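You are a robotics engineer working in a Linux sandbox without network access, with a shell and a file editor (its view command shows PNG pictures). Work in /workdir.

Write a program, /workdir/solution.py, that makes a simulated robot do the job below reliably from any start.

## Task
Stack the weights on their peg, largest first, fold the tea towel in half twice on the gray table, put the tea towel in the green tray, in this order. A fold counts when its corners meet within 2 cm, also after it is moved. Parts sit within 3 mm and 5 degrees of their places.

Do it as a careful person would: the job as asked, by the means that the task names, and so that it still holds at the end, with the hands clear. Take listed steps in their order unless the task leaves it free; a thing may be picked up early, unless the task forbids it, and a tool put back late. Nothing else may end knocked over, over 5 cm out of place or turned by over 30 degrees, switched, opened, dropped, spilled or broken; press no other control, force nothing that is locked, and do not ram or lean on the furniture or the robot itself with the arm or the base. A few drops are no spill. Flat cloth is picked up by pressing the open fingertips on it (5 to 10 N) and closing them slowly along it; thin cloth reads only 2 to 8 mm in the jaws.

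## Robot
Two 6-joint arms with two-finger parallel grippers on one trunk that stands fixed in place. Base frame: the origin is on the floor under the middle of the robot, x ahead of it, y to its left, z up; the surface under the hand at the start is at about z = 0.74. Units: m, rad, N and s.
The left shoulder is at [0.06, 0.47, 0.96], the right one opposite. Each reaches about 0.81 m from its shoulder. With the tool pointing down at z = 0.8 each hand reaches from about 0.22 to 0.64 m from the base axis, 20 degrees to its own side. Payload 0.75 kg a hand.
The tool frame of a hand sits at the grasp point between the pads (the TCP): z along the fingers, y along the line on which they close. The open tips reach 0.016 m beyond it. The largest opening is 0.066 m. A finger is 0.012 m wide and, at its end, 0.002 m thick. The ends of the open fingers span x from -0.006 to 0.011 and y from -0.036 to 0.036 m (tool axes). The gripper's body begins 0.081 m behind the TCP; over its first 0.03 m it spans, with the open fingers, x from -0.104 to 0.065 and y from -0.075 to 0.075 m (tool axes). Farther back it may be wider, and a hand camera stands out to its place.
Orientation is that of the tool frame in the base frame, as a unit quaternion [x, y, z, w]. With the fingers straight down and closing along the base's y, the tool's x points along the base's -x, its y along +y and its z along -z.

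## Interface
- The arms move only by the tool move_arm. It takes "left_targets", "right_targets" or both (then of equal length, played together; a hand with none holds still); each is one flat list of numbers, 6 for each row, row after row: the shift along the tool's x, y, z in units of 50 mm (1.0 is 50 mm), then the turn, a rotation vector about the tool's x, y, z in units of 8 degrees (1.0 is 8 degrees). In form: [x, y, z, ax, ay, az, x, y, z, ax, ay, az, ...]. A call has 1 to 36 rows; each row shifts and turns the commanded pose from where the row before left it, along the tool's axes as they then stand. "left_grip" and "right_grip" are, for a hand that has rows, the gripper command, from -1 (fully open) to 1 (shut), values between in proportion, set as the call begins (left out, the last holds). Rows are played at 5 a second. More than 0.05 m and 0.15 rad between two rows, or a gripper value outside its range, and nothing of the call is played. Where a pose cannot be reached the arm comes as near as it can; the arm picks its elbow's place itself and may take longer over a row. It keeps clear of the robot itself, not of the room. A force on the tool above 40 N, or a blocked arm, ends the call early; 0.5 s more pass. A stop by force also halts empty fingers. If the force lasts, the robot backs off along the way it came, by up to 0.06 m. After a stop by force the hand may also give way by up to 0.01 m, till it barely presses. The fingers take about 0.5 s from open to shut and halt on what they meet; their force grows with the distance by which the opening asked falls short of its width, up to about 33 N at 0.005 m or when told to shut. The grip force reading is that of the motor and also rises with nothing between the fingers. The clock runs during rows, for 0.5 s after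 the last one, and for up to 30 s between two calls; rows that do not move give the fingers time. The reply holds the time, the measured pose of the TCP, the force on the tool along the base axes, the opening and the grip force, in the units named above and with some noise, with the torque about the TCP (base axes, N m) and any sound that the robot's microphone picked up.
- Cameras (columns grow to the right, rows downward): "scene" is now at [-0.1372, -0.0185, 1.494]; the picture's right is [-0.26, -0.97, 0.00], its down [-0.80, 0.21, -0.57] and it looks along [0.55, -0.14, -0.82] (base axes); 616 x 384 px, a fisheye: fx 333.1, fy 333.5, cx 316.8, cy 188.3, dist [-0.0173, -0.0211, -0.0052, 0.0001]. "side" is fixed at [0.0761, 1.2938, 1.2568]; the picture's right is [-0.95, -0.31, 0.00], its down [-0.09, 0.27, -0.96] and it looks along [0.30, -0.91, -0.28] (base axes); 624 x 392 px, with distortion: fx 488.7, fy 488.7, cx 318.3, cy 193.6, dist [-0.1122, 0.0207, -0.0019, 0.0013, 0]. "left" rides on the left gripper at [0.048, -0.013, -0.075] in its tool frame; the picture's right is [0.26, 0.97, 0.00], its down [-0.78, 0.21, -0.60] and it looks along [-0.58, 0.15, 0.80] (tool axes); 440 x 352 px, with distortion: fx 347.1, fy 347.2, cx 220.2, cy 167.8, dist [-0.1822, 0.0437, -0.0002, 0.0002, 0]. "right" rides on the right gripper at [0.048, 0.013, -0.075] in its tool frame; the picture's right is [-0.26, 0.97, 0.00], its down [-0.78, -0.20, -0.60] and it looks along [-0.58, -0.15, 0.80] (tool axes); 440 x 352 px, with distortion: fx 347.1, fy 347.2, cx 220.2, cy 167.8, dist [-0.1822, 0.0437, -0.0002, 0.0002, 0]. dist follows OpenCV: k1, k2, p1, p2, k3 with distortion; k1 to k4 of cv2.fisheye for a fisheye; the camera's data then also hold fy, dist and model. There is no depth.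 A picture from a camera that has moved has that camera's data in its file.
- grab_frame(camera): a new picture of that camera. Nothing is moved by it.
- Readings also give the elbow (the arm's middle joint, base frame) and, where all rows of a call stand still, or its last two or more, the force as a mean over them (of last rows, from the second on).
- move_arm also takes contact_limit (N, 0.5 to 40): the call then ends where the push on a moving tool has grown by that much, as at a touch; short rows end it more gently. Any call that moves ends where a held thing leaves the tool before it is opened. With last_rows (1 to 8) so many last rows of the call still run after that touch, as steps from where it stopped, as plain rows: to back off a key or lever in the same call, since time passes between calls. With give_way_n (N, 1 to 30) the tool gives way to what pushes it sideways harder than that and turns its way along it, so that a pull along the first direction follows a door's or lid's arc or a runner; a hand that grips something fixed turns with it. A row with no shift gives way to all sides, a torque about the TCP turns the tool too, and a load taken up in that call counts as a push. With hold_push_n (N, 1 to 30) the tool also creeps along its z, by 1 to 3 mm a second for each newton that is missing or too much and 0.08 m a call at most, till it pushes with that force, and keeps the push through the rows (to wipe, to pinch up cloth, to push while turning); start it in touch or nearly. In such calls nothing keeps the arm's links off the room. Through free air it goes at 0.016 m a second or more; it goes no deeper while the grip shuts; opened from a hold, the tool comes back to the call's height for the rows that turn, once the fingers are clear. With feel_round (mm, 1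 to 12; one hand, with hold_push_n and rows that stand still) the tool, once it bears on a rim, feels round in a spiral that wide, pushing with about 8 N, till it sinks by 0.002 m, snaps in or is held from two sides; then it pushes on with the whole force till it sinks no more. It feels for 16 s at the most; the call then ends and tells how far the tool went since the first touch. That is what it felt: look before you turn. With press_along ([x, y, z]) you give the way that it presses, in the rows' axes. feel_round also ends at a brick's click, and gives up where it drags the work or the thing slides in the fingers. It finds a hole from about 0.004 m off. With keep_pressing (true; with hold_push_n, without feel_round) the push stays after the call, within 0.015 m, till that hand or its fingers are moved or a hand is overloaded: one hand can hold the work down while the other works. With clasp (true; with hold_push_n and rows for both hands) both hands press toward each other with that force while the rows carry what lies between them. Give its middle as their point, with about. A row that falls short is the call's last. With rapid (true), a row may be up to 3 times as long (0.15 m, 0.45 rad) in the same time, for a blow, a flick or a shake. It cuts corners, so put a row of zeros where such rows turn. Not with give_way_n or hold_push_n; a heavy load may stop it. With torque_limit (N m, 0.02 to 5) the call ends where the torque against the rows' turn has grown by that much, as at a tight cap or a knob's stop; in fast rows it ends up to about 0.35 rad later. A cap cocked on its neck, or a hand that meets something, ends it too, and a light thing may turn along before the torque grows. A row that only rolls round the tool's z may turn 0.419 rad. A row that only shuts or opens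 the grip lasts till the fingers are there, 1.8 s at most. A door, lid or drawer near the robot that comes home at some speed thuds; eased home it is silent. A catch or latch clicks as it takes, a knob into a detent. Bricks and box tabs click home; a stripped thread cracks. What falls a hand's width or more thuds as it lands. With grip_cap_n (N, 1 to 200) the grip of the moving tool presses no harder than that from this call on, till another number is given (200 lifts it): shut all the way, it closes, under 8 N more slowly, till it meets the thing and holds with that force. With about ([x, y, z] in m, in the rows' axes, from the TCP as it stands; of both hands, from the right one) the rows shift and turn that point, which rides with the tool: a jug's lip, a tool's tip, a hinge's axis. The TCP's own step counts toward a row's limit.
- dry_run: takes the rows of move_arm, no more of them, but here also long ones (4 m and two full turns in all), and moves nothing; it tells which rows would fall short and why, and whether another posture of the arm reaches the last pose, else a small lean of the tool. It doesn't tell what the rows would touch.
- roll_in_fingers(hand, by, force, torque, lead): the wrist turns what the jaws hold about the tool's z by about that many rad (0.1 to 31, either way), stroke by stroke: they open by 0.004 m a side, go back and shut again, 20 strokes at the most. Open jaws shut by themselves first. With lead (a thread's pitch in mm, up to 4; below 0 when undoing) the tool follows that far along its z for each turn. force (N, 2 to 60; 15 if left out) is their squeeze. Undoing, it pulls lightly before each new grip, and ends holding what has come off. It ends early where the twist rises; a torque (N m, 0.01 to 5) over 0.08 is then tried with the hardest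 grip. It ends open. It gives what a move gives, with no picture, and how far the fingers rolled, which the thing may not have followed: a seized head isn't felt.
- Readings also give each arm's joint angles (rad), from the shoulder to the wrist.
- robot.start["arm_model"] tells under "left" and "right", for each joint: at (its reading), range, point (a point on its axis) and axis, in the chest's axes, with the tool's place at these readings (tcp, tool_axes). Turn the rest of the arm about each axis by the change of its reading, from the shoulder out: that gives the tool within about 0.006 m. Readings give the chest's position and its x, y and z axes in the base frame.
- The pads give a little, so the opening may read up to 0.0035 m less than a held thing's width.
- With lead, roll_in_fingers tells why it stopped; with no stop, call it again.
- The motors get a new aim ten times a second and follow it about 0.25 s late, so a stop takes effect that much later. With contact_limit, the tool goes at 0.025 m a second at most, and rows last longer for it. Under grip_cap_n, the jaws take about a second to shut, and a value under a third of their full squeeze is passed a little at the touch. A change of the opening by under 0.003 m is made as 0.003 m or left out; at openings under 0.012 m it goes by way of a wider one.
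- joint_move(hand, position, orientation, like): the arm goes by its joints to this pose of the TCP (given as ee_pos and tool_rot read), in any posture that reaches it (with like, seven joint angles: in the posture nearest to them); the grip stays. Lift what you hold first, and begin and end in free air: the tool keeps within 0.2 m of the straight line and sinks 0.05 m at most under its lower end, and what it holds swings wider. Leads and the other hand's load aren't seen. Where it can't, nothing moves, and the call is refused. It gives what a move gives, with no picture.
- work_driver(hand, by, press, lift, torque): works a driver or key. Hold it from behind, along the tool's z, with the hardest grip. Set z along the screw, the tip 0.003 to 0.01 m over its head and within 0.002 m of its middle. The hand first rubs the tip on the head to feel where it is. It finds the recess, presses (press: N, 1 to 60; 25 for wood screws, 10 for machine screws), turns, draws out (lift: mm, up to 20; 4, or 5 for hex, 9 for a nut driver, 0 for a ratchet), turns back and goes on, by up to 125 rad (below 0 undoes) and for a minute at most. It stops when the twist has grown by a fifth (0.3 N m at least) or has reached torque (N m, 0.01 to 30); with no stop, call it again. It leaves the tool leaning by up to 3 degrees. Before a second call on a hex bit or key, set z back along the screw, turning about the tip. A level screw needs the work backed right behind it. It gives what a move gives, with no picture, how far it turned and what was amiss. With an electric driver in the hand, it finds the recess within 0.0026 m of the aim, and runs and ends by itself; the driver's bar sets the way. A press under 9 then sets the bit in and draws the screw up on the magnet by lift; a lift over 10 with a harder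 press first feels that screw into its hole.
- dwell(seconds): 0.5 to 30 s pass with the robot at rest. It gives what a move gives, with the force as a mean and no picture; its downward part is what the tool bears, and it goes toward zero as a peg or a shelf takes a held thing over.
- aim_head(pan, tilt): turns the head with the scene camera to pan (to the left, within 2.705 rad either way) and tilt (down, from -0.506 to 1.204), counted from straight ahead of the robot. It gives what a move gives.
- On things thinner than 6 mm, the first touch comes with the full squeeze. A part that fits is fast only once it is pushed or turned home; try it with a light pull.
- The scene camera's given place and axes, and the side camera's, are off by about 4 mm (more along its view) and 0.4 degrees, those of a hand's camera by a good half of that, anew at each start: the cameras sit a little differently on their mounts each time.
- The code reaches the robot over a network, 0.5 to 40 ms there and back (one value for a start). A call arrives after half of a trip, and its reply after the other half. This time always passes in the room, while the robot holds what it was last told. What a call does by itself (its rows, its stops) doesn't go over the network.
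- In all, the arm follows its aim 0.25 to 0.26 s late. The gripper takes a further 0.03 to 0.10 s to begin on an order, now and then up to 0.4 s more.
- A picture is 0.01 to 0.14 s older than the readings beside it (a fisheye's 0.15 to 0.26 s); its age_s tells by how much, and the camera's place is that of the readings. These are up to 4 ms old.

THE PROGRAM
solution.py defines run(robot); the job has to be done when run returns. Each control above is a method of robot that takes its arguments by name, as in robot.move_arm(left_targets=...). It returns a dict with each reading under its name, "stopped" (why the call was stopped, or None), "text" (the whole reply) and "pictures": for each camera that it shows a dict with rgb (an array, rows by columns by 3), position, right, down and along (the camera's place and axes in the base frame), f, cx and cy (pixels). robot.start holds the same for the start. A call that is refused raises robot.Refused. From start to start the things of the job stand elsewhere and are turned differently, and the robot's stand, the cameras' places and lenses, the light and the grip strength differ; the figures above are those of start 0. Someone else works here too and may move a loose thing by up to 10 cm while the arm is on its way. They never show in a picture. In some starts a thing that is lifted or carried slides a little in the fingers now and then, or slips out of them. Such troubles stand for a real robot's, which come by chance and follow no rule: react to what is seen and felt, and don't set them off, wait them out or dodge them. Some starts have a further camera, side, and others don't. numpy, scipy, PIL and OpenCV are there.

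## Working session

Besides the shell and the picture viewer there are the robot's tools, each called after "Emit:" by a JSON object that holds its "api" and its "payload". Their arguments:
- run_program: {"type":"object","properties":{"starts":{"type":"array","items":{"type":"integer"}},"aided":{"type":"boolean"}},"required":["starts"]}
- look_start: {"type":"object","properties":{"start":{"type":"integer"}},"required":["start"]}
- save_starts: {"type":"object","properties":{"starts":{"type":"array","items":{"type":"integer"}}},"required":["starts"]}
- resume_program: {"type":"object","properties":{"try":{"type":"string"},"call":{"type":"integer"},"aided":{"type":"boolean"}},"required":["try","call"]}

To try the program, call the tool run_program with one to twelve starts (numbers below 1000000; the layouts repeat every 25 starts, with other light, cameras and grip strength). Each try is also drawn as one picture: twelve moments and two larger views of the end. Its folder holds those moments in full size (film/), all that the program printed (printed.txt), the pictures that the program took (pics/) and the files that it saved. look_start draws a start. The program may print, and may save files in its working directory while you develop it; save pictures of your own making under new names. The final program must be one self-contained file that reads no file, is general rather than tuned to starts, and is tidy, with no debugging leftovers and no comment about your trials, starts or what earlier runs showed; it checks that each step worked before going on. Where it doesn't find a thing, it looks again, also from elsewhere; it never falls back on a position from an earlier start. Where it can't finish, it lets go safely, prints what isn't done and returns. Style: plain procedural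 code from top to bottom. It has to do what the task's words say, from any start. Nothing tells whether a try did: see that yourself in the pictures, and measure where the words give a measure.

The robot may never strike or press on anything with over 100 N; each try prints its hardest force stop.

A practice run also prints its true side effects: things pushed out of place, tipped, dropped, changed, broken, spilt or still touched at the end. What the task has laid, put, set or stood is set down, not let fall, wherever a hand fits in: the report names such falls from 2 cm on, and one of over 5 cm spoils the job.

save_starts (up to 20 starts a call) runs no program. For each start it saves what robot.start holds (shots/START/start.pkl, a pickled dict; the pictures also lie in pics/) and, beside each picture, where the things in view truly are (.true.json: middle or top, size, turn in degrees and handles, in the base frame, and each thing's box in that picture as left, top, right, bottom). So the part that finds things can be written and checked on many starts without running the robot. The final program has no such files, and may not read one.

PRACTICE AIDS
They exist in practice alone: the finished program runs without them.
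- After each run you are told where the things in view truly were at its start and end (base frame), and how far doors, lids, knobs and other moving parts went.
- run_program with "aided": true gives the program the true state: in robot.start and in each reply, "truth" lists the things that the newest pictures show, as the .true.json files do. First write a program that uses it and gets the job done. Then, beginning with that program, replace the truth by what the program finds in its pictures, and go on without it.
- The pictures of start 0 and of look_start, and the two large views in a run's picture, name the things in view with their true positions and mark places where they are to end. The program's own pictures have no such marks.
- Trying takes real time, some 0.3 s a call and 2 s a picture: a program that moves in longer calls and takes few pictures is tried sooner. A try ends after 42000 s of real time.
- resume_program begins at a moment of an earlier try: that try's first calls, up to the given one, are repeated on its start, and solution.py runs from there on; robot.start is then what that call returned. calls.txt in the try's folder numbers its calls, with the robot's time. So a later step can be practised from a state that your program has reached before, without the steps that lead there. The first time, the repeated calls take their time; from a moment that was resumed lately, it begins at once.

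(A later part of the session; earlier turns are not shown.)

View /workdir/view/a.png

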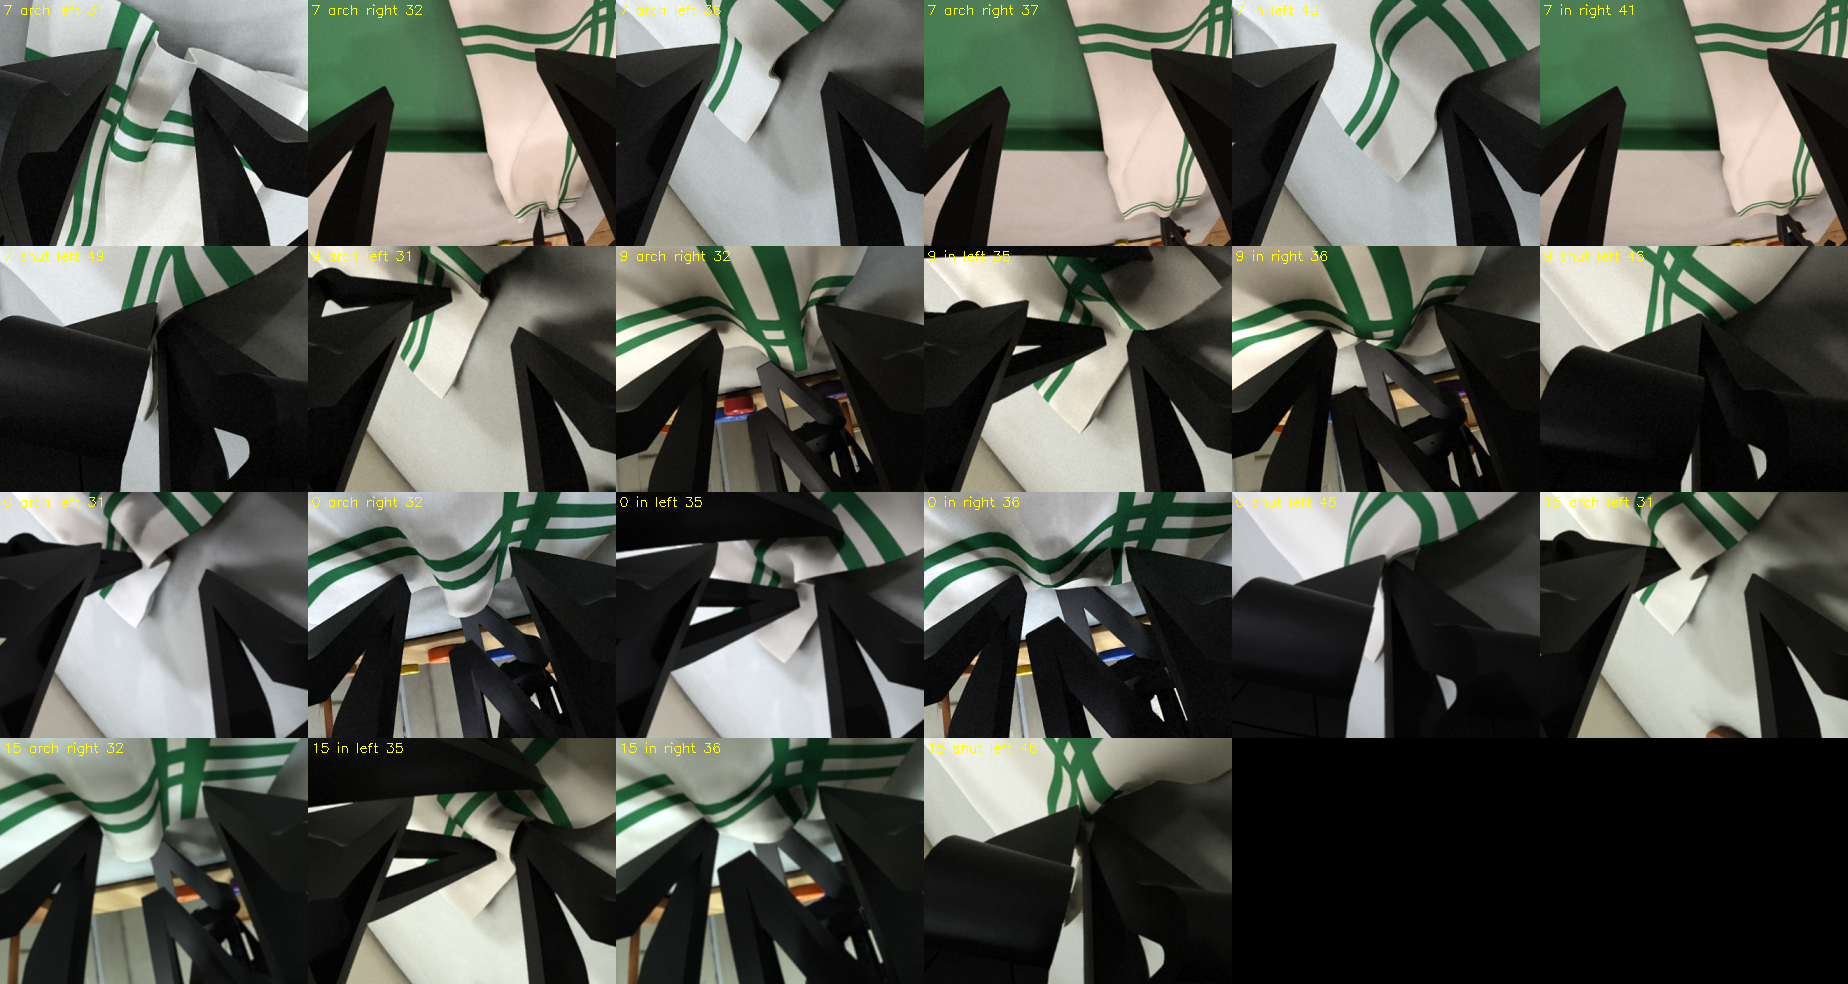

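```bash
cd /workdir; ls; ls src exp dev runs | head -150; wc -l src/*.py exp/com2.py exp/cloth11.py
```

```text
dev
exp
pics
runs
shots
solution.py
src
start0
view
dev:
build.py
cal007.pkl
cfit.py
cross007.pkl
geo.py
hooks.py
layouts.py
lib.py
mont.py
rep.py
res.sh
show.py
t_cal.py
t_k.py
t_lay.py
t_towel.py
tags.py
truepose.py

exp:
cal1.py
cal2.py
cloth1.py
cloth10.py
cloth11.py
cloth2.py
cloth3.py
cloth4.py
cloth5.py
cloth6.py
cloth7.py
cloth8.py
cloth9.py
com2.py
common.py
hyst.py
known.py

runs:
003_start0
004_start2
005_start0
005_start2
005_start7
006_start0
007_start0
007_start10
007_start13
007_start15
007_start2
007_start24
007_start5
007_start7
007_start8
007_start9
008_start0
008_start10
008_start5
008_start9
009_start0
009_start10
009_start2
009_start9
010_start0
010_start10
010_start2
010_start24
010_start7
010_start9
011_start0
011_start10
011_start2
011_start24
011_start7
011_start9
012_start0
012_start10
012_start2
012_start24
012_start7
012_start9
013_start0
013_start10
013_start13
013_start2
013_start24
013_start5
013_start7
013_start9
014_start0
014_start10
014_start13
014_start2
014_start24
014_start5
014_start7
014_start9
015_start0
015_start10
015_start13
015_start2
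015_start24
015_start5
015_start7
015_start9
016_start0
016_start10
016_start13
016_start2
016_start24
016_start5
016_start7
016_start9
017_start0
017_start10
017_start13
017_start15
017_start2
017_start24
017_start5
017_start7
017_start8
017_start9
018_start0
018_start10
018_start13
018_start15
018_start2
018_start24
018_start5
018_start7
018_start8
018_start9

src:
10_head.py
20_geom.py
30_motion.py
35_scene.py
40_calib.py
   19 src/10_head.py
  174 src/20_geom.py
  128 src/30_motion.py
   76 src/35_scene.py
  173 src/40_calib.py
   90 exp/com2.py
   43 exp/cloth11.py
  703 total
```

```bash
cd /workdir; cat src/10_head.py src/20_geom.py src/30_motion.py
```

```text
"""Stack the ring weights on their peg, fold the tea towel twice and lay it in the green tray."""
import cv2
import numpy as np
from scipy.linalg import block_diag
from scipy.optimize import least_squares
from scipy.spatial.transform import Rotation

UP = np.array([0.0, 0.0, 1.0])
TABLE_Z = 0.74
OPENING = 0.066
TIP = 0.016
FINGER_CORNER = np.array([0.009, 0.033, TIP])
JOINTS = [0, 1, 3, 4, 5, 6]
REACH = 0.585
TRAY_HEIGHT = 0.03


class Trouble(Exception):
    """A step of the job could not be done."""
# ---------------------------------------------------------------- geometry

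def unit(v):
    v = np.asarray(v, float)
    return v / (np.linalg.norm(v, axis=-1, keepdims=True) + 1e-12)


def turn(vector):
    return cv2.Rodrigues(np.asarray(vector, float))[0]


def turn_vector(matrix):
    return Rotation.from_matrix(matrix).as_rotvec()


def frame(position, rotation=np.eye(3)):
    pose = np.eye(4)
    pose[:3, :3], pose[:3, 3] = rotation, position
    return pose


def carry(pose, points):
    return np.asarray(points) @ pose[:3, :3].T + pose[:3, 3]


def shifted(pose, by):
    return frame(pose[:3, 3] + by, pose[:3, :3])


def between(a, b, part):
    swing = turn(part * turn_vector(b[:3, :3] @ a[:3, :3].T))
    return frame(a[:3, 3] + part * (b[:3, 3] - a[:3, 3]), swing @ a[:3, :3])


def heading(angle):
    return np.array([np.cos(angle), np.sin(angle), 0.0])


def bearing(vector):
    return np.arctan2(vector[1], vector[0])


def attitude(yaw, lean=0.0, toward=None):
    """Tool axes with the hand camera facing `yaw` and the fingers leaning from straight down `toward` a bearing."""
    pivot = np.cross(heading(yaw if toward is None else toward), UP)
    return turn(lean * pivot) @ turn(yaw * UP) @ np.diag([-1.0, 1.0, -1.0])


# ---------------------------------------------------------------- cameras

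def reported_pose(picture):
    axes = np.array([picture["right"], picture["down"], picture["along"]]).T
    return frame(picture["position"], Rotation.from_matrix(axes).as_matrix())


def project(picture, points, pose=None):
    """Pixels of base-frame points; what the lens cannot see lands far outside the picture."""
    pose = picture["pose"] if pose is None else pose
    local = (np.asarray(points) - pose[:3, 3]) @ pose[:3, :3]
    depth = np.maximum(local[..., 2], 1e-4)
    x, y, k = local[..., 0] / depth, local[..., 1] / depth, picture["dist"]
    r2 = x * x + y * y + 1e-12
    if picture["model"] == "fisheye":
        t = np.arctan(np.sqrt(r2))
        gain = t * np.polyval([k[3], k[2], k[1], k[0], 1.0], t * t) / np.sqrt(r2)
        u, v = x * gain, y * gain
    else:
        x, y, r2 = np.clip(x, -3, 3), np.clip(y, -3, 3), np.minimum(r2, 2.0)
        gain = 1 + r2 * (k[0] + r2 * (k[1] + r2 * k[4]))
        u = x * gain + 2 * k[2] * x * y + k[3] * (r2 + 2 * x * x)
        v = y * gain + k[2] * (r2 + 2 * y * y) + 2 * k[3] * x * y
    return np.stack([u * picture["f"] + picture["cx"], v * picture["fy"] + picture["cy"]], -1)


def rays(picture, pixels, pose=None):
    pose = picture["pose"] if pose is None else pose
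    lens = np.array([[picture["f"], 0, picture["cx"]], [0, picture["fy"], picture["cy"]], [0, 0, 1.0]])
    pixels, k = np.asarray(pixels, float).reshape(-1, 1, 2), np.asarray(picture["dist"], float)
    if picture["model"] == "fisheye":
        flat = cv2.fisheye.undistortPoints(pixels, lens, k)
    else:
        flat = cv2.undistortPointsIter(pixels, lens, k, None, None, (cv2.TERM_CRITERIA_COUNT, 20, 0))
    return unit(np.c_[flat.reshape(-1, 2), np.ones(len(flat))]) @ pose[:3, :3].T


def on_level(picture, pixels, z, pose=None):
    """Where the rays of these pixels meet the level plane at height z."""
    pose = picture["pose"] if pose is None else pose
    way = rays(picture, pixels, pose)
    return pose[:3, 3] + way * ((z - pose[2, 3]) / np.minimum(way[:, 2], -1e-3))[:, None]


def sample(image, pixels, outside=0):
    pixels = np.asarray(pixels, np.float32)
    return cv2.remap(image, pixels[..., 0], pixels[..., 1], cv2.INTER_LINEAR, borderValue=(outside,) * 4)


# ---------------------------------------------------------------- arm kinematics

def make_arm(robot, hand):
    start, model = robot.start, robot.start["arm_model"][hand]
    chest = frame(start["chest position"], Rotation.from_matrix(np.array(start["chest axes"]).T).as_matrix())
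    tool = chest @ frame(model["tcp"], Rotation.from_matrix(np.array(model["tool_axes"]).T).as_matrix())
    at = np.array(model["at"])[JOINTS]
    arm = dict(hand=hand, at=at, q=at.copy(), range=np.array(model["range"])[JOINTS], tool=tool,
               axes=unit(np.array(model["axis"])[JOINTS]) @ chest[:3, :3].T,
               points=carry(chest, np.array(model["point"])[JOINTS]),
               given_mount=np.linalg.inv(tool) @ reported_pose(start["pictures"][hand]),
               errors=np.zeros(14), way=np.zeros(6), trim=np.zeros(6), aim=tool)
    arm["range"][2, 0] = 0.3
    arm["shoulder"], arm["wrist"] = arm["points"][1], np.linalg.norm(tool[:3, 3] - arm["points"][4])
    take_reading(arm, start)
    return arm


def forward(arm, q):
    """Tool pose and Jacobian at these joint angles."""
    rotation, shift, axes, points = np.eye(3), np.zeros(3), [], []
    for axis, point, angle in zip(arm["axes"], arm["points"], q - arm["at"]):
        axes.append(rotation @ axis)
        points.append(rotation @ point + shift)
        rotation = rotation @ turn(axis * angle)
        shift = points[-1] - rotation @ point
    pose = frame(shift, rotation) @ arm["tool"]
    return pose, np.vstack([np.cross(axes, pose[:3, 3] - points).T, np.transpose(axes)])


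def inverse(arm, pose, q):
    """Joint angles near q that bring the tool to the pose, or as near as they can."""
    for _ in range(25):
        now, jacobian = forward(arm, q)
        miss = np.r_[pose[:3, 3] - now[:3, 3], turn_vector(pose[:3, :3] @ now[:3, :3].T)]
        if np.abs(miss).max() < 2e-5:
            break
        step = np.linalg.solve(jacobian.T @ jacobian + 1e-6 * np.eye(6), jacobian.T @ miss)
        q = np.clip(q + step * min(1.0, 0.4 / np.abs(step).max()), *arm["range"].T)
    return q


def joint_errors(q, errors):
    """True minus read joint angles: fixed offsets, and the sag of shoulder and elbow as the arm reaches out."""
    forearm = np.sin(q[1] + q[2])
    return errors[:6] + np.array([0, errors[12] * (np.sin(q[1]) + forearm - 1.3), errors[13] * (forearm - 1), 0, 0, 0])


def true_pose(arm, q, errors=None):
    return forward(arm, q + joint_errors(q, arm["errors"] if errors is None else errors))[0]


def camera_mount(arm, errors):
    given = arm["given_mount"]
    return frame(given[:3, 3] + errors[6:9], turn(errors[9:12]) @ given[:3, :3])


def take_reading(arm, reply):
    hand = arm["hand"]
    arm["read"] = frame(reply[hand + "_ee_pos"], Rotation.from_quat(reply[hand + "_tool_rot"]).as_matrix())
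    arm["q"] = inverse(arm, arm["read"], np.array(reply[hand + "_joint angles"])[JOINTS])
    arm["pose"] = true_pose(arm, arm["q"])
    arm["width"], arm["force"] = reply[hand + "_width"], np.array(reply[hand + "_ft_force"])


def overreach(arm, pose):
    """How far the wrist would be beyond its comfortable range; negative within it."""
    out = pose[:3, 3] - arm["wrist"] * pose[:3, 2] - arm["shoulder"]
    return np.linalg.norm(out) + 0.3 * max(0.0, -out[2] - 0.02) - REACH


def drawn_in(arm, pose, margin=0.01):
    """The pose, shifted toward the shoulder as far as reaching it needs."""
    for _ in range(3):
        inward = -heading(bearing(pose[:3, 3] - arm["wrist"] * pose[:3, 2] - arm["shoulder"]))
        pose = shifted(pose, max(0.0, overreach(arm, pose) + margin) * inward)
    return pose
# ---------------------------------------------------------------- motion

def play(robot, plans, widths=None, **options):
    """Play equally long lists of aims, given as (arm, aims). Returns why the motion was stopped, or None."""
    for first in range(0, len(plans[0][1]), 36):
        call = dict(options)
        for k, (arm, aims) in enumerate(plans):
            rows = []
            for aim in aims[first:first + 36]:
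                step = np.linalg.inv(arm["aim"]) @ aim
                shift, swing = step[:3, 3], turn_vector(step[:3, :3])
                part = min(1.0, 0.049 / (np.linalg.norm(shift) + 1e-9), 0.145 / (np.linalg.norm(swing) + 1e-9))
                rows += [*(part * shift / 0.05), *(part * swing / np.radians(8))]
                arm["aim"] = arm["aim"] @ frame(part * shift, turn(part * swing))
            call[arm["hand"] + "_targets"] = [round(float(v), 6) for v in rows]
            if widths is not None:
                call[arm["hand"] + "_grip"] = float(np.clip(1 - 2 * widths[k] / OPENING, -1, 1))
        reply = robot.move_arm(**call)
        stopped = reply["stopped"] or next((key for key in reply if "out of reach" in key), None)
        for arm, _ in plans:
            take_reading(arm, reply)
            if stopped or "hold_push_n" in options:
                arm["aim"], arm["way"] = arm["read"], np.zeros(6)
        if stopped:
            return stopped
    return None


def joint_lag(q, way):
    """How far friction and gravity keep each joint from its aim, for joints that last turned this way."""
    out = np.sin(q[1] + 0.2) + np.sin(q[1] + q[2]) - 1.1
    return np.array([0.0025, 0.015 + 0.006 * out, 0.008, 0.003, 0.003, 0.003]) * way - [0, 0.003 + 0.02 * out, 0, 0, 0, 0]


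def lead_aims(arm, poses):
    """Aims that take the true tool along these poses: each joint is led by as much as it lags."""
    q, aims = arm["q"], []
    for pose in poses:
        goal = inverse(arm, pose, q + joint_errors(q, arm["errors"])) - joint_errors(q, arm["errors"])
        arm["way"] = np.clip(arm["way"] + (goal - q) / 0.002, -1, 1)
        aims.append(forward(arm, np.clip(goal + joint_lag(goal, arm["way"]) + arm["trim"], *arm["range"].T))[0])
        q = goal
    return aims


def learn_trim(arm):
    """After a move through free air, note the part of the lag that joint_lag does not explain."""
    lag = inverse(arm, arm["aim"], arm["q"]) - arm["q"]
    arm["trim"] += 0.7 * (np.clip(lag - joint_lag(arm["q"], arm["way"]), -0.06, 0.06) - arm["trim"])


def travel(robot, routes, speed=0.2, rest=1, widths=None, free=True, **options):
    """Move arms together through equally many waypoints, given as (arm, poses), easing in and out."""
    paths = [[arm["pose"]] + list(poses) for arm, poses in routes]
    legs = [max(max(np.linalg.norm(path[i + 1][:3, 3] - path[i][:3, 3]) / speed,
                    np.linalg.norm(turn_vector(path[i + 1][:3, :3] @ path[i][:3, :3].T)) / min(0.6, 6 * speed))
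                for path in paths) for i in range(len(paths[0]) - 1)]
    marks = np.r_[0, np.cumsum(np.maximum(legs, 1e-6))]
    count = int(np.ceil(marks[-1] * 5)) + 1
    pace = np.minimum(1.0, 0.5 * np.minimum(np.arange(count) + 1, count - np.arange(count)))
    places = np.interp(np.cumsum(pace) / pace.sum() * marks[-1], marks, np.arange(len(marks)))
    plans = []
    for (arm, _), path in zip(routes, paths):
        index = np.minimum(places.astype(int), len(legs) - 1)
        aims = lead_aims(arm, [drawn_in(arm, between(path[i], path[i + 1], at - i), -0.008) for i, at in zip(index, places)])
        plans.append((arm, aims + aims[-1:] * rest))
    stopped = play(robot, plans, widths, **options)
    if free and not stopped:
        for arm, _ in routes:
            learn_trim(arm)
    return stopped


def settle(robot, goals, within=0.001, tries=4):
    """Nudge hands, given as (arm, pose), till their readings show them at the pose."""
    steer = [0, 1, 4]
    for _ in range(tries):
        plans = []
        for arm, pose in goals:
            miss = pose[:3, 3] - arm["pose"][:3, 3]
            if np.linalg.norm(miss * [1, 1, 0.7]) < within:
                continue
            levers = forward(arm, arm["q"])[1][:3, steer]
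            step = np.zeros(6)
            step[steer] = np.clip(np.linalg.solve(levers, miss), -0.04, 0.04)
            step[steer] *= np.abs(step[steer]) * np.linalg.norm(levers, axis=0) > 0.5 * within
            way = np.where(step == 0, arm["way"], np.clip(arm["way"] + 1.5 * np.sign(step), -1, 1))
            step += joint_lag(arm["q"], way) - joint_lag(arm["q"], arm["way"])
            arm["way"] = way
            plans.append((arm, [forward(arm, inverse(arm, arm["aim"], arm["q"]) + step)[0]] * 2))
        if not plans:
            return None
        stopped = play(robot, plans)
        if stopped:
            return stopped
    return None


def go(robot, arm, *poses, width=None, **options):
    return travel(robot, [(arm, poses)], widths=None if width is None else [width], **options)


def set_jaws(robot, arms, width, rows=3, **options):
    return play(robot, [(arm, [arm["aim"]] * rows) for arm in arms], [width] * len(arms), **options)


def hand_picture(robot, arm):
    picture = dict(robot.grab_frame(camera=arm["hand"])["pictures"][arm["hand"]])
    picture["q"] = inverse(arm, reported_pose(picture) @ np.linalg.inv(arm["given_mount"]), arm["q"])
    picture["tool"] = true_pose(arm, picture["q"])
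    picture["pose"] = picture["tool"] @ camera_mount(arm, arm["errors"])
    picture["hand"], picture["width"] = arm["hand"], arm["width"]
    return picture


def scene_picture(robot):
    picture = dict(robot.grab_frame(camera="scene")["pictures"]["scene"])
    picture["pose"] = reported_pose(picture)
    return picture


def park(robot, arms):
    """Lift the hands and take them out of the head camera's view of the table."""
    routes = []
    for arm in arms:
        lifted = shifted(arm["pose"], max(0.0, TABLE_Z + 0.17 - arm["pose"][2, 3]) * UP)
        routes.append((arm, [lifted, frame([0.27, 1.4 * arm["shoulder"][1], TABLE_Z + 0.27], attitude(0.0))]))
    travel(robot, routes, widths=[OPENING] * len(arms))
```

```bash
cd /workdir; cat exp/com2.py exp/cloth11.py; cat dev/build.py; cat dev/res.sh
```

```text
STIFFNESS=np.array([43,265,227,78,37,10.]); Z=np.array([1,1,0.]); X=np.array([1.,0,0]); Y=np.array([0,1.,0])
GAUGE={0:(2,-2.7),2:(-1.6,-.7),5:(9.6,-3.9),7:(1.4,0),8:(1.9,-.3),9:(-.2,-3.9),10:(-6.4,-.5),13:(0,-1.5),15:(.3,-2.9),24:(-.8,-2.1)}; G=np.zeros(3)
def begin(robot):
    arms=[make_arm(robot,h) for h in('left','right')]
    s,SP=known_start(robot,arms); G[:2]=np.array(GAUGE[s])/1000
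    robot.aim_head(pan=0.0,tilt=0.88); return s,arms
def corners(robot): return np.array(robot.truth['tea towel']['own_corners'])+G
def mm(v): return np.round(np.asarray(v)*1000).astype(int).tolist()
def st(a):
    R=a['pose'][:3,:3]
    return f"{a['hand'][0]} {((carry(a['pose'],[.003,0,TIP])-[0,0,TABLE_Z])*1000).round(1)} t{np.degrees(R[2,1]):.1f},{np.degrees(R[2,0]):.1f} w{a['width']*1000:.1f} F{a['force']} |"
def state(tag,arms): print(tag,*[st(a) for a in arms])
def tips(p,R): return frame(np.asarray(p)+TABLE_Z*UP-R@[.003,0,TIP],R)
def hold(a,p,R,w): return dict(a=a,p=np.array(p,float)*Z,R=R,w=w)
def reachable(a,p,R,margin=.004,piv=None):
    if piv is None: piv=np.cross(heading(bearing(np.asarray(p)-a['shoulder'])),UP)
    else: piv=piv*np.sign(piv@np.cross(np.asarray(p)-a['shoulder'],UP))
    for lean in np.arange(0,1.0,.02):
        pose=tips(p,turn(piv*lean)@R)
        if overreach(a,pose)<-margin: break
    return pose
def mvp(robot,H,ways,piv=None,**k): return travel(robot,[(h['a'],[reachable(h['a'],*w[i],piv=piv) for w in ways]) for i,h in enumerate(H)],**k)
def mvh(robot,H,offs,**k): return mvp(robot,H,[[(h['p']+o,h['R']) for h in H] for o in offs],**k)
def touch(robot,H,push,h0=.006):
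    mvh(robot,H,[UP*h0],speed=.08,piv=H[0]['R'][:,1])
    for k in range(5):
        plans=[]
        for h in H:
            a=h['a']; lack=push-(a['force'][2] if k else 2)
            if abs(lack)>2.5:
                q=inverse(a,a['aim'],a['q']); d=forward(a,a['q'])[1][:3].T@(-min(lack,12)*UP)/STIFFNESS
                plans.append((a,[forward(a,q+d*f)[0] for f in(.35,.7,1)]))
        if not plans: break
        play(robot,plans)
    state('press%d'%k,[h['a'] for h in H])
def squeeze(robot,H,to=0,step=.008,cap=30):
    A=[h['a'] for h in H]; a0=[a['aim'] for a in A]; w=H[0]['w']; last=max(to,.014); n=max(1,int(round((w-last)/step)))
    for x in [w-(w-last)*(k+1)/n for k in range(n)]+[0]*(to==0):
        for _ in range(2):
            if not play(robot,[(a,[p]) for a,p in zip(A,a0)],[x]*len(A),grip_cap_n=cap): break
    state('shut ',A)
def pinch(robot,H,push=12,to=0,above=.045,**k):
    mvh(robot,H,[UP*above],piv=H[0]['R'][:,1],widths=[h['w'] for h in H]); touch(robot,H,push); squeeze(robot,H,to,**k)
def look(robot,arms,tag,C0=None,scene=True):
    for a in arms: hand_picture(robot,a)
    robot.grab_frame(camera='side')
    if scene: scene_picture(robot)
    C=corners(robot); T=robot.truth['tea towel']
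    print('**',tag,*(['moved',mm(C-C0)] if C0 is not None else ['pairs',mm([C[0]-C[3],C[1]-C[2]]),'e',mm((C[0]+C[3]-C[1]-C[2])/2),'spread',mm(np.linalg.norm(C[:,None]-C,axis=2).max()),'at',mm(C.mean(0)[:2])]),T['top_z'],T['lies_open'],[round(a['width']*1000,1) for a in arms])
def fold1(robot,arms,cy,xn=.305,w=.041):
    C=corners(robot)
    H=[hold(arms[0],(C[0]+C[3])/2+[.002,-.036,0],attitude(-np.pi/2,.2),w),hold(arms[1],(C[1]+C[2])/2+[.002,.032,0],attitude(np.pi/2,.2),w)]
    for h in H: h['R']=reachable(h['a'],h['p'],h['R'],.02,X)[:3,:3]
    pinch(robot,H,13,above=.1)
    if min(a['width'] for a in arms)<.001: raise Trouble('missed')
    look(robot,arms,'pinch1',C,False)
    mvh(robot,H,[[0,0,.12],[-.02,0,.20]],speed=.1,piv=X)
    dy=cy-C[:,1].mean()
    for h in H: h['p'][0]=xn-.04; h['p'][1]+=dy
    mvh(robot,H,[[.01,0,.20]],speed=.12,rest=2); scene_picture(robot)
    tr=robot.truth['linen tray']; ya=np.radians(tr['yaw']); off=(H[1]['p']+[.21,0,0]-np.array(tr['top']))*Z
    over=abs(off@heading(ya))<.15 and abs(off@heading(ya+np.pi/2))<.13
    mvp(robot,H,[[(h['p']+[o,0,max(z,.04 if over and k else 0)],h['R']) for k,h in enumerate(H)] for o,z in((.015,.16),(.045,.135),(.16,.025),(.18,.009))],speed=.1,piv=X)
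    set_jaws(robot,arms,.066,rows=1); mvh(robot,H,[[.18,0,.08]],speed=.15); look(robot,arms,'fold1')
def lower(p,R,w):
    return frame(np.asarray(p)+TABLE_Z*UP-R@[.003,-np.sign(R[2,1])*w/2,TIP],R)
def rolled(out,roll,fwd):
    b=np.cross(out,UP); b=b*np.sign(b[0])
    return turn(roll*np.cross(-out,UP))@attitude(bearing(b),fwd)
def close_on_lower(robot,main,p,R,w,drift=0*X):
    for k in range(1,5):
        x=w*(1-k/4)
        for _ in range(2):
            if not go(robot,main,lower(p+drift*k/4,R,max(x,.003)),width=x,speed=.05,rest=0,free=False,grip_cap_n=30): break
    set_jaws(robot,[main],0,rows=1); state('sandwich',[main])
def sandwich(robot,arms,main,helper,E,out,depth,fwd,mode='held',to=.044,roll=.72):
    """E: point on the innermost layer's edge"""
    C=corners(robot); R=rolled(out,roll,fwd); w=.045
    if mode=='self':
        H=[hold(main,E-out*.012,attitude(bearing(-out),0),.066)]; pinch(robot,H,10,to=.03,above=.06); look(robot,arms,'arch',C,False); mvh(robot,H,[UP*.06],speed=.08)
    else:
        H=[hold(helper,E-out*(.012 if mode=='held' else .06),attitude(bearing(out),.66),.066)]
        travel(robot,[(main,[lower(E+out*.04+UP*.04,R,w)]),(helper,[tips(H[0]['p']+UP*.05,H[0]['R'])])],widths=[w,.066]); touch(robot,H,10,.011)
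        if mode=='held': squeeze(robot,H,to)
    z=UP*(.005 if mode=='held' else .001)
    go(robot,main,lower(E+out*.03+UP*.02,R,w),lower(E+out*.022+z,R,w),speed=.1,width=w,free=False); state('ready',[main]); look(robot,arms,'arch',C,False)
    go(robot,main,lower(E-out*depth+z,R,w),speed=.04,free=False); state('in',[main]); look(robot,arms,'in',C,False)
    if mode!='self':
        set_jaws(robot,[helper],.062,rows=1); go(robot,helper,shifted(helper['pose'],UP*.02-out*.01),shifted(helper['pose'],UP*.08-out*.1),frame([.3,np.sign(helper['shoulder'][1])*.42,.97],attitude(bearing(out),.6)),speed=.15)
    hand_picture(robot,main); close_on_lower(robot,main,E-out*depth+UP*.005,R,w); look(robot,[main],'shut',C,False)
def run(robot):
    s,arms=begin(robot); L,Rr=arms
    mode,v,depth={0:('held',.075,.013),2:('held',.06,.013),8:('held',.075,.02),9:('held',.045,.013),15:('held',.06,.02),10:('flat',.07,.015),7:('self',.07,.015),5:('scoop',.07,.02),13:('scoop',.06,.025),24:('scoop',.045,.025)}[s]
    sd=-1 if mode=='scoop' else 1; main,helper=arms[::sd]; fwd=.3
    fold1(robot,arms,-.09 if sd>0 else -.11)
    mine,other=([0,3],[1,2])[::sd]
    C=corners(robot)*Z; out=unit(C[mine].mean(0)-C[other].mean(0)); b=np.cross(out,UP)*sd
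    if sd>0:
        E=C[mine].mean(0)+b*v-out*.009; sandwich(robot,arms,main,helper,E,out,depth,fwd,mode); f=depth+.009
    else:
        E=C[mine].mean(0)+b*v; w=depth+.007+.01; f=depth
        go(robot,helper,frame([.3,.42,.97],attitude(-np.pi/2,.6)))
        H=[hold(main,E+out*(w/2-depth),rolled(out,0,fwd),w)]; mvh(robot,H,[UP*.05],widths=[w]); touch(robot,H,11,.008); hand_picture(robot,main); a0=main['aim']
        for x in list(np.linspace(w,.014,5)[1:])+[0]:
            for _ in range(2):
                if not play(robot,[(main,[shifted(a0,-out*(w-x)/2)])],[x],grip_cap_n=30): break
        state('scoop',[main]); look(robot,[main],'shut',C+.741*UP,False)
    if main['width']<.0006: return
    def mv(*ws,speed=.1,o=out,a=main,**k): return go(robot,a,*[tips(p,rolled(o,r,fwd)) for p,r in ws],speed=speed,**k)
    p=carry(main['pose'],[.003,0,TIP])*Z; r0=.72*(sd>0); top=np.array([p[0],sd*.2,.24])
    mv((p+UP*.03,r0),(p+UP*.1,r0*.6),(top,.15)); look(robot,arms,'up')
    T=(corners(robot)*Z)[other].mean(0); lack=-.035-sd*T[1]
    if lack>0: top=top+Y*sd*lack; mv((top,.15)); look(robot,arms,'up2')
    T=(corners(robot)*Z)[other].mean(0); out=unit(top*Z-(T+b*v)); b=np.cross(out,UP)*sd; P=T+b*v+out*f
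    mv(*[(P+out*d+UP*z,0) for d,z in((.2,.205),(.13,.15),(.07,.09))],o=out); look(robot,arms,'half')
    T=(corners(robot)*Z)[other].mean(0); P=T+b*v+out*f
    mv((P+out*.015+UP*.032,0),(P+UP*.012,0),o=out,speed=.07); state('down',[main]); look(robot,arms,'down')
    set_jaws(robot,[main],.066,rows=1); mv((P+UP*.06,0),(P+UP*.1+out*.05,0),o=out); look(robot,arms,'fold2')
    C=corners(robot)*Z; tr=robot.truth['linen tray']; u=heading(np.radians(tr['yaw'])); u*=-np.sign(u[1]); M=np.array(tr['top'])*Z+G; out=-sd*out; fwd=.15
    if sd>0:
        E=C.mean(0)+b*.07+out*((C-C.mean(0))@out).min().clip(-.02,0); sandwich(robot,arms,Rr,L,E,out,.016,fwd)
    else:
        E=C.mean(0)+b*.075+out*.212; R=rolled(out,.72,fwd); w=.05
        go(robot,Rr,lower(E+UP*.07,R,w),lower(E+out*.025+UP*.02,R,w),lower(E+out*.015+UP*.002,R,w),speed=.1,width=w,free=False); look(robot,[Rr],'ready',C+.741*UP,False)
        go(robot,Rr,lower(E-out*.012+UP*.002,R,w),speed=.04,free=False); hand_picture(robot,Rr); close_on_lower(robot,Rr,E-out*.012+UP*.003,R,w,-out*.012); look(robot,[Rr],'shut',None,False)
    if Rr['width']<.0006: return
    p=carry(Rr['pose'],[.003,0,TIP])*Z; gate=M-u*.15
    if (gate-p)@out<.06: gate=p+out*.06
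    def tv(*ws): go(robot,Rr,*[tips(q+UP*z,rolled(unit(o),r,fwd)) for q,z,o,r in ws],speed=.08)
    mid=unit(unit(gate-p)+u); tv((p+out*.01,.02,out,.72),(p+out*.04,.05,out,.8),(gate,.06,mid,.8)); look(robot,arms,'gate')
    tv((M-u*.02,.065,u,.8)); look(robot,arms,'over')
    tv((M+u*.085,.055,u,.6),(M+u*.09,.016,u,.4)); look(robot,[Rr],'in')
    set_jaws(robot,[Rr],.02,rows=1); tv((M+u*.11,.025,u,.4),(M+u*.125,.08,u,.3),(M,.17,u,0)); look(robot,arms,'tray')
import sys,glob,os
os.chdir('/workdir')
parts=[open(f).read().strip('\n') for f in sorted(glob.glob('src/*.py'))]
lib='\n\n\n'.join(parts)+'\n'
open('dev/lib.py','w').write(lib+'\ndef note(*a,**k): pass\n')
if len(sys.argv)>1 and sys.argv[1]=='final':
    lib='\n'.join(l for l in lib.split('\n') if not l.rstrip().endswith('#D'))
    open('solution.py','w').write(lib)
elif len(sys.argv)>1:
    extra=''.join('\n\n'+open(f).read() for f in sys.argv[1:] if f!='dev')
    open('solution.py','w').write(lib+extra+'\n\n'+open('dev/hooks.py').read())
#!/bin/bash
# res.sh RUN pattern
for d in /workdir/runs/$1_*; do echo "== $(basename $d)"; grep -E "$2|Trace|Error|Trouble|reach|force on" $d/out.txt | cut -d' ' -f3- | sed 's/\*\* //; s/, /,/g' | cut -c1-${3:-150}; done
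```

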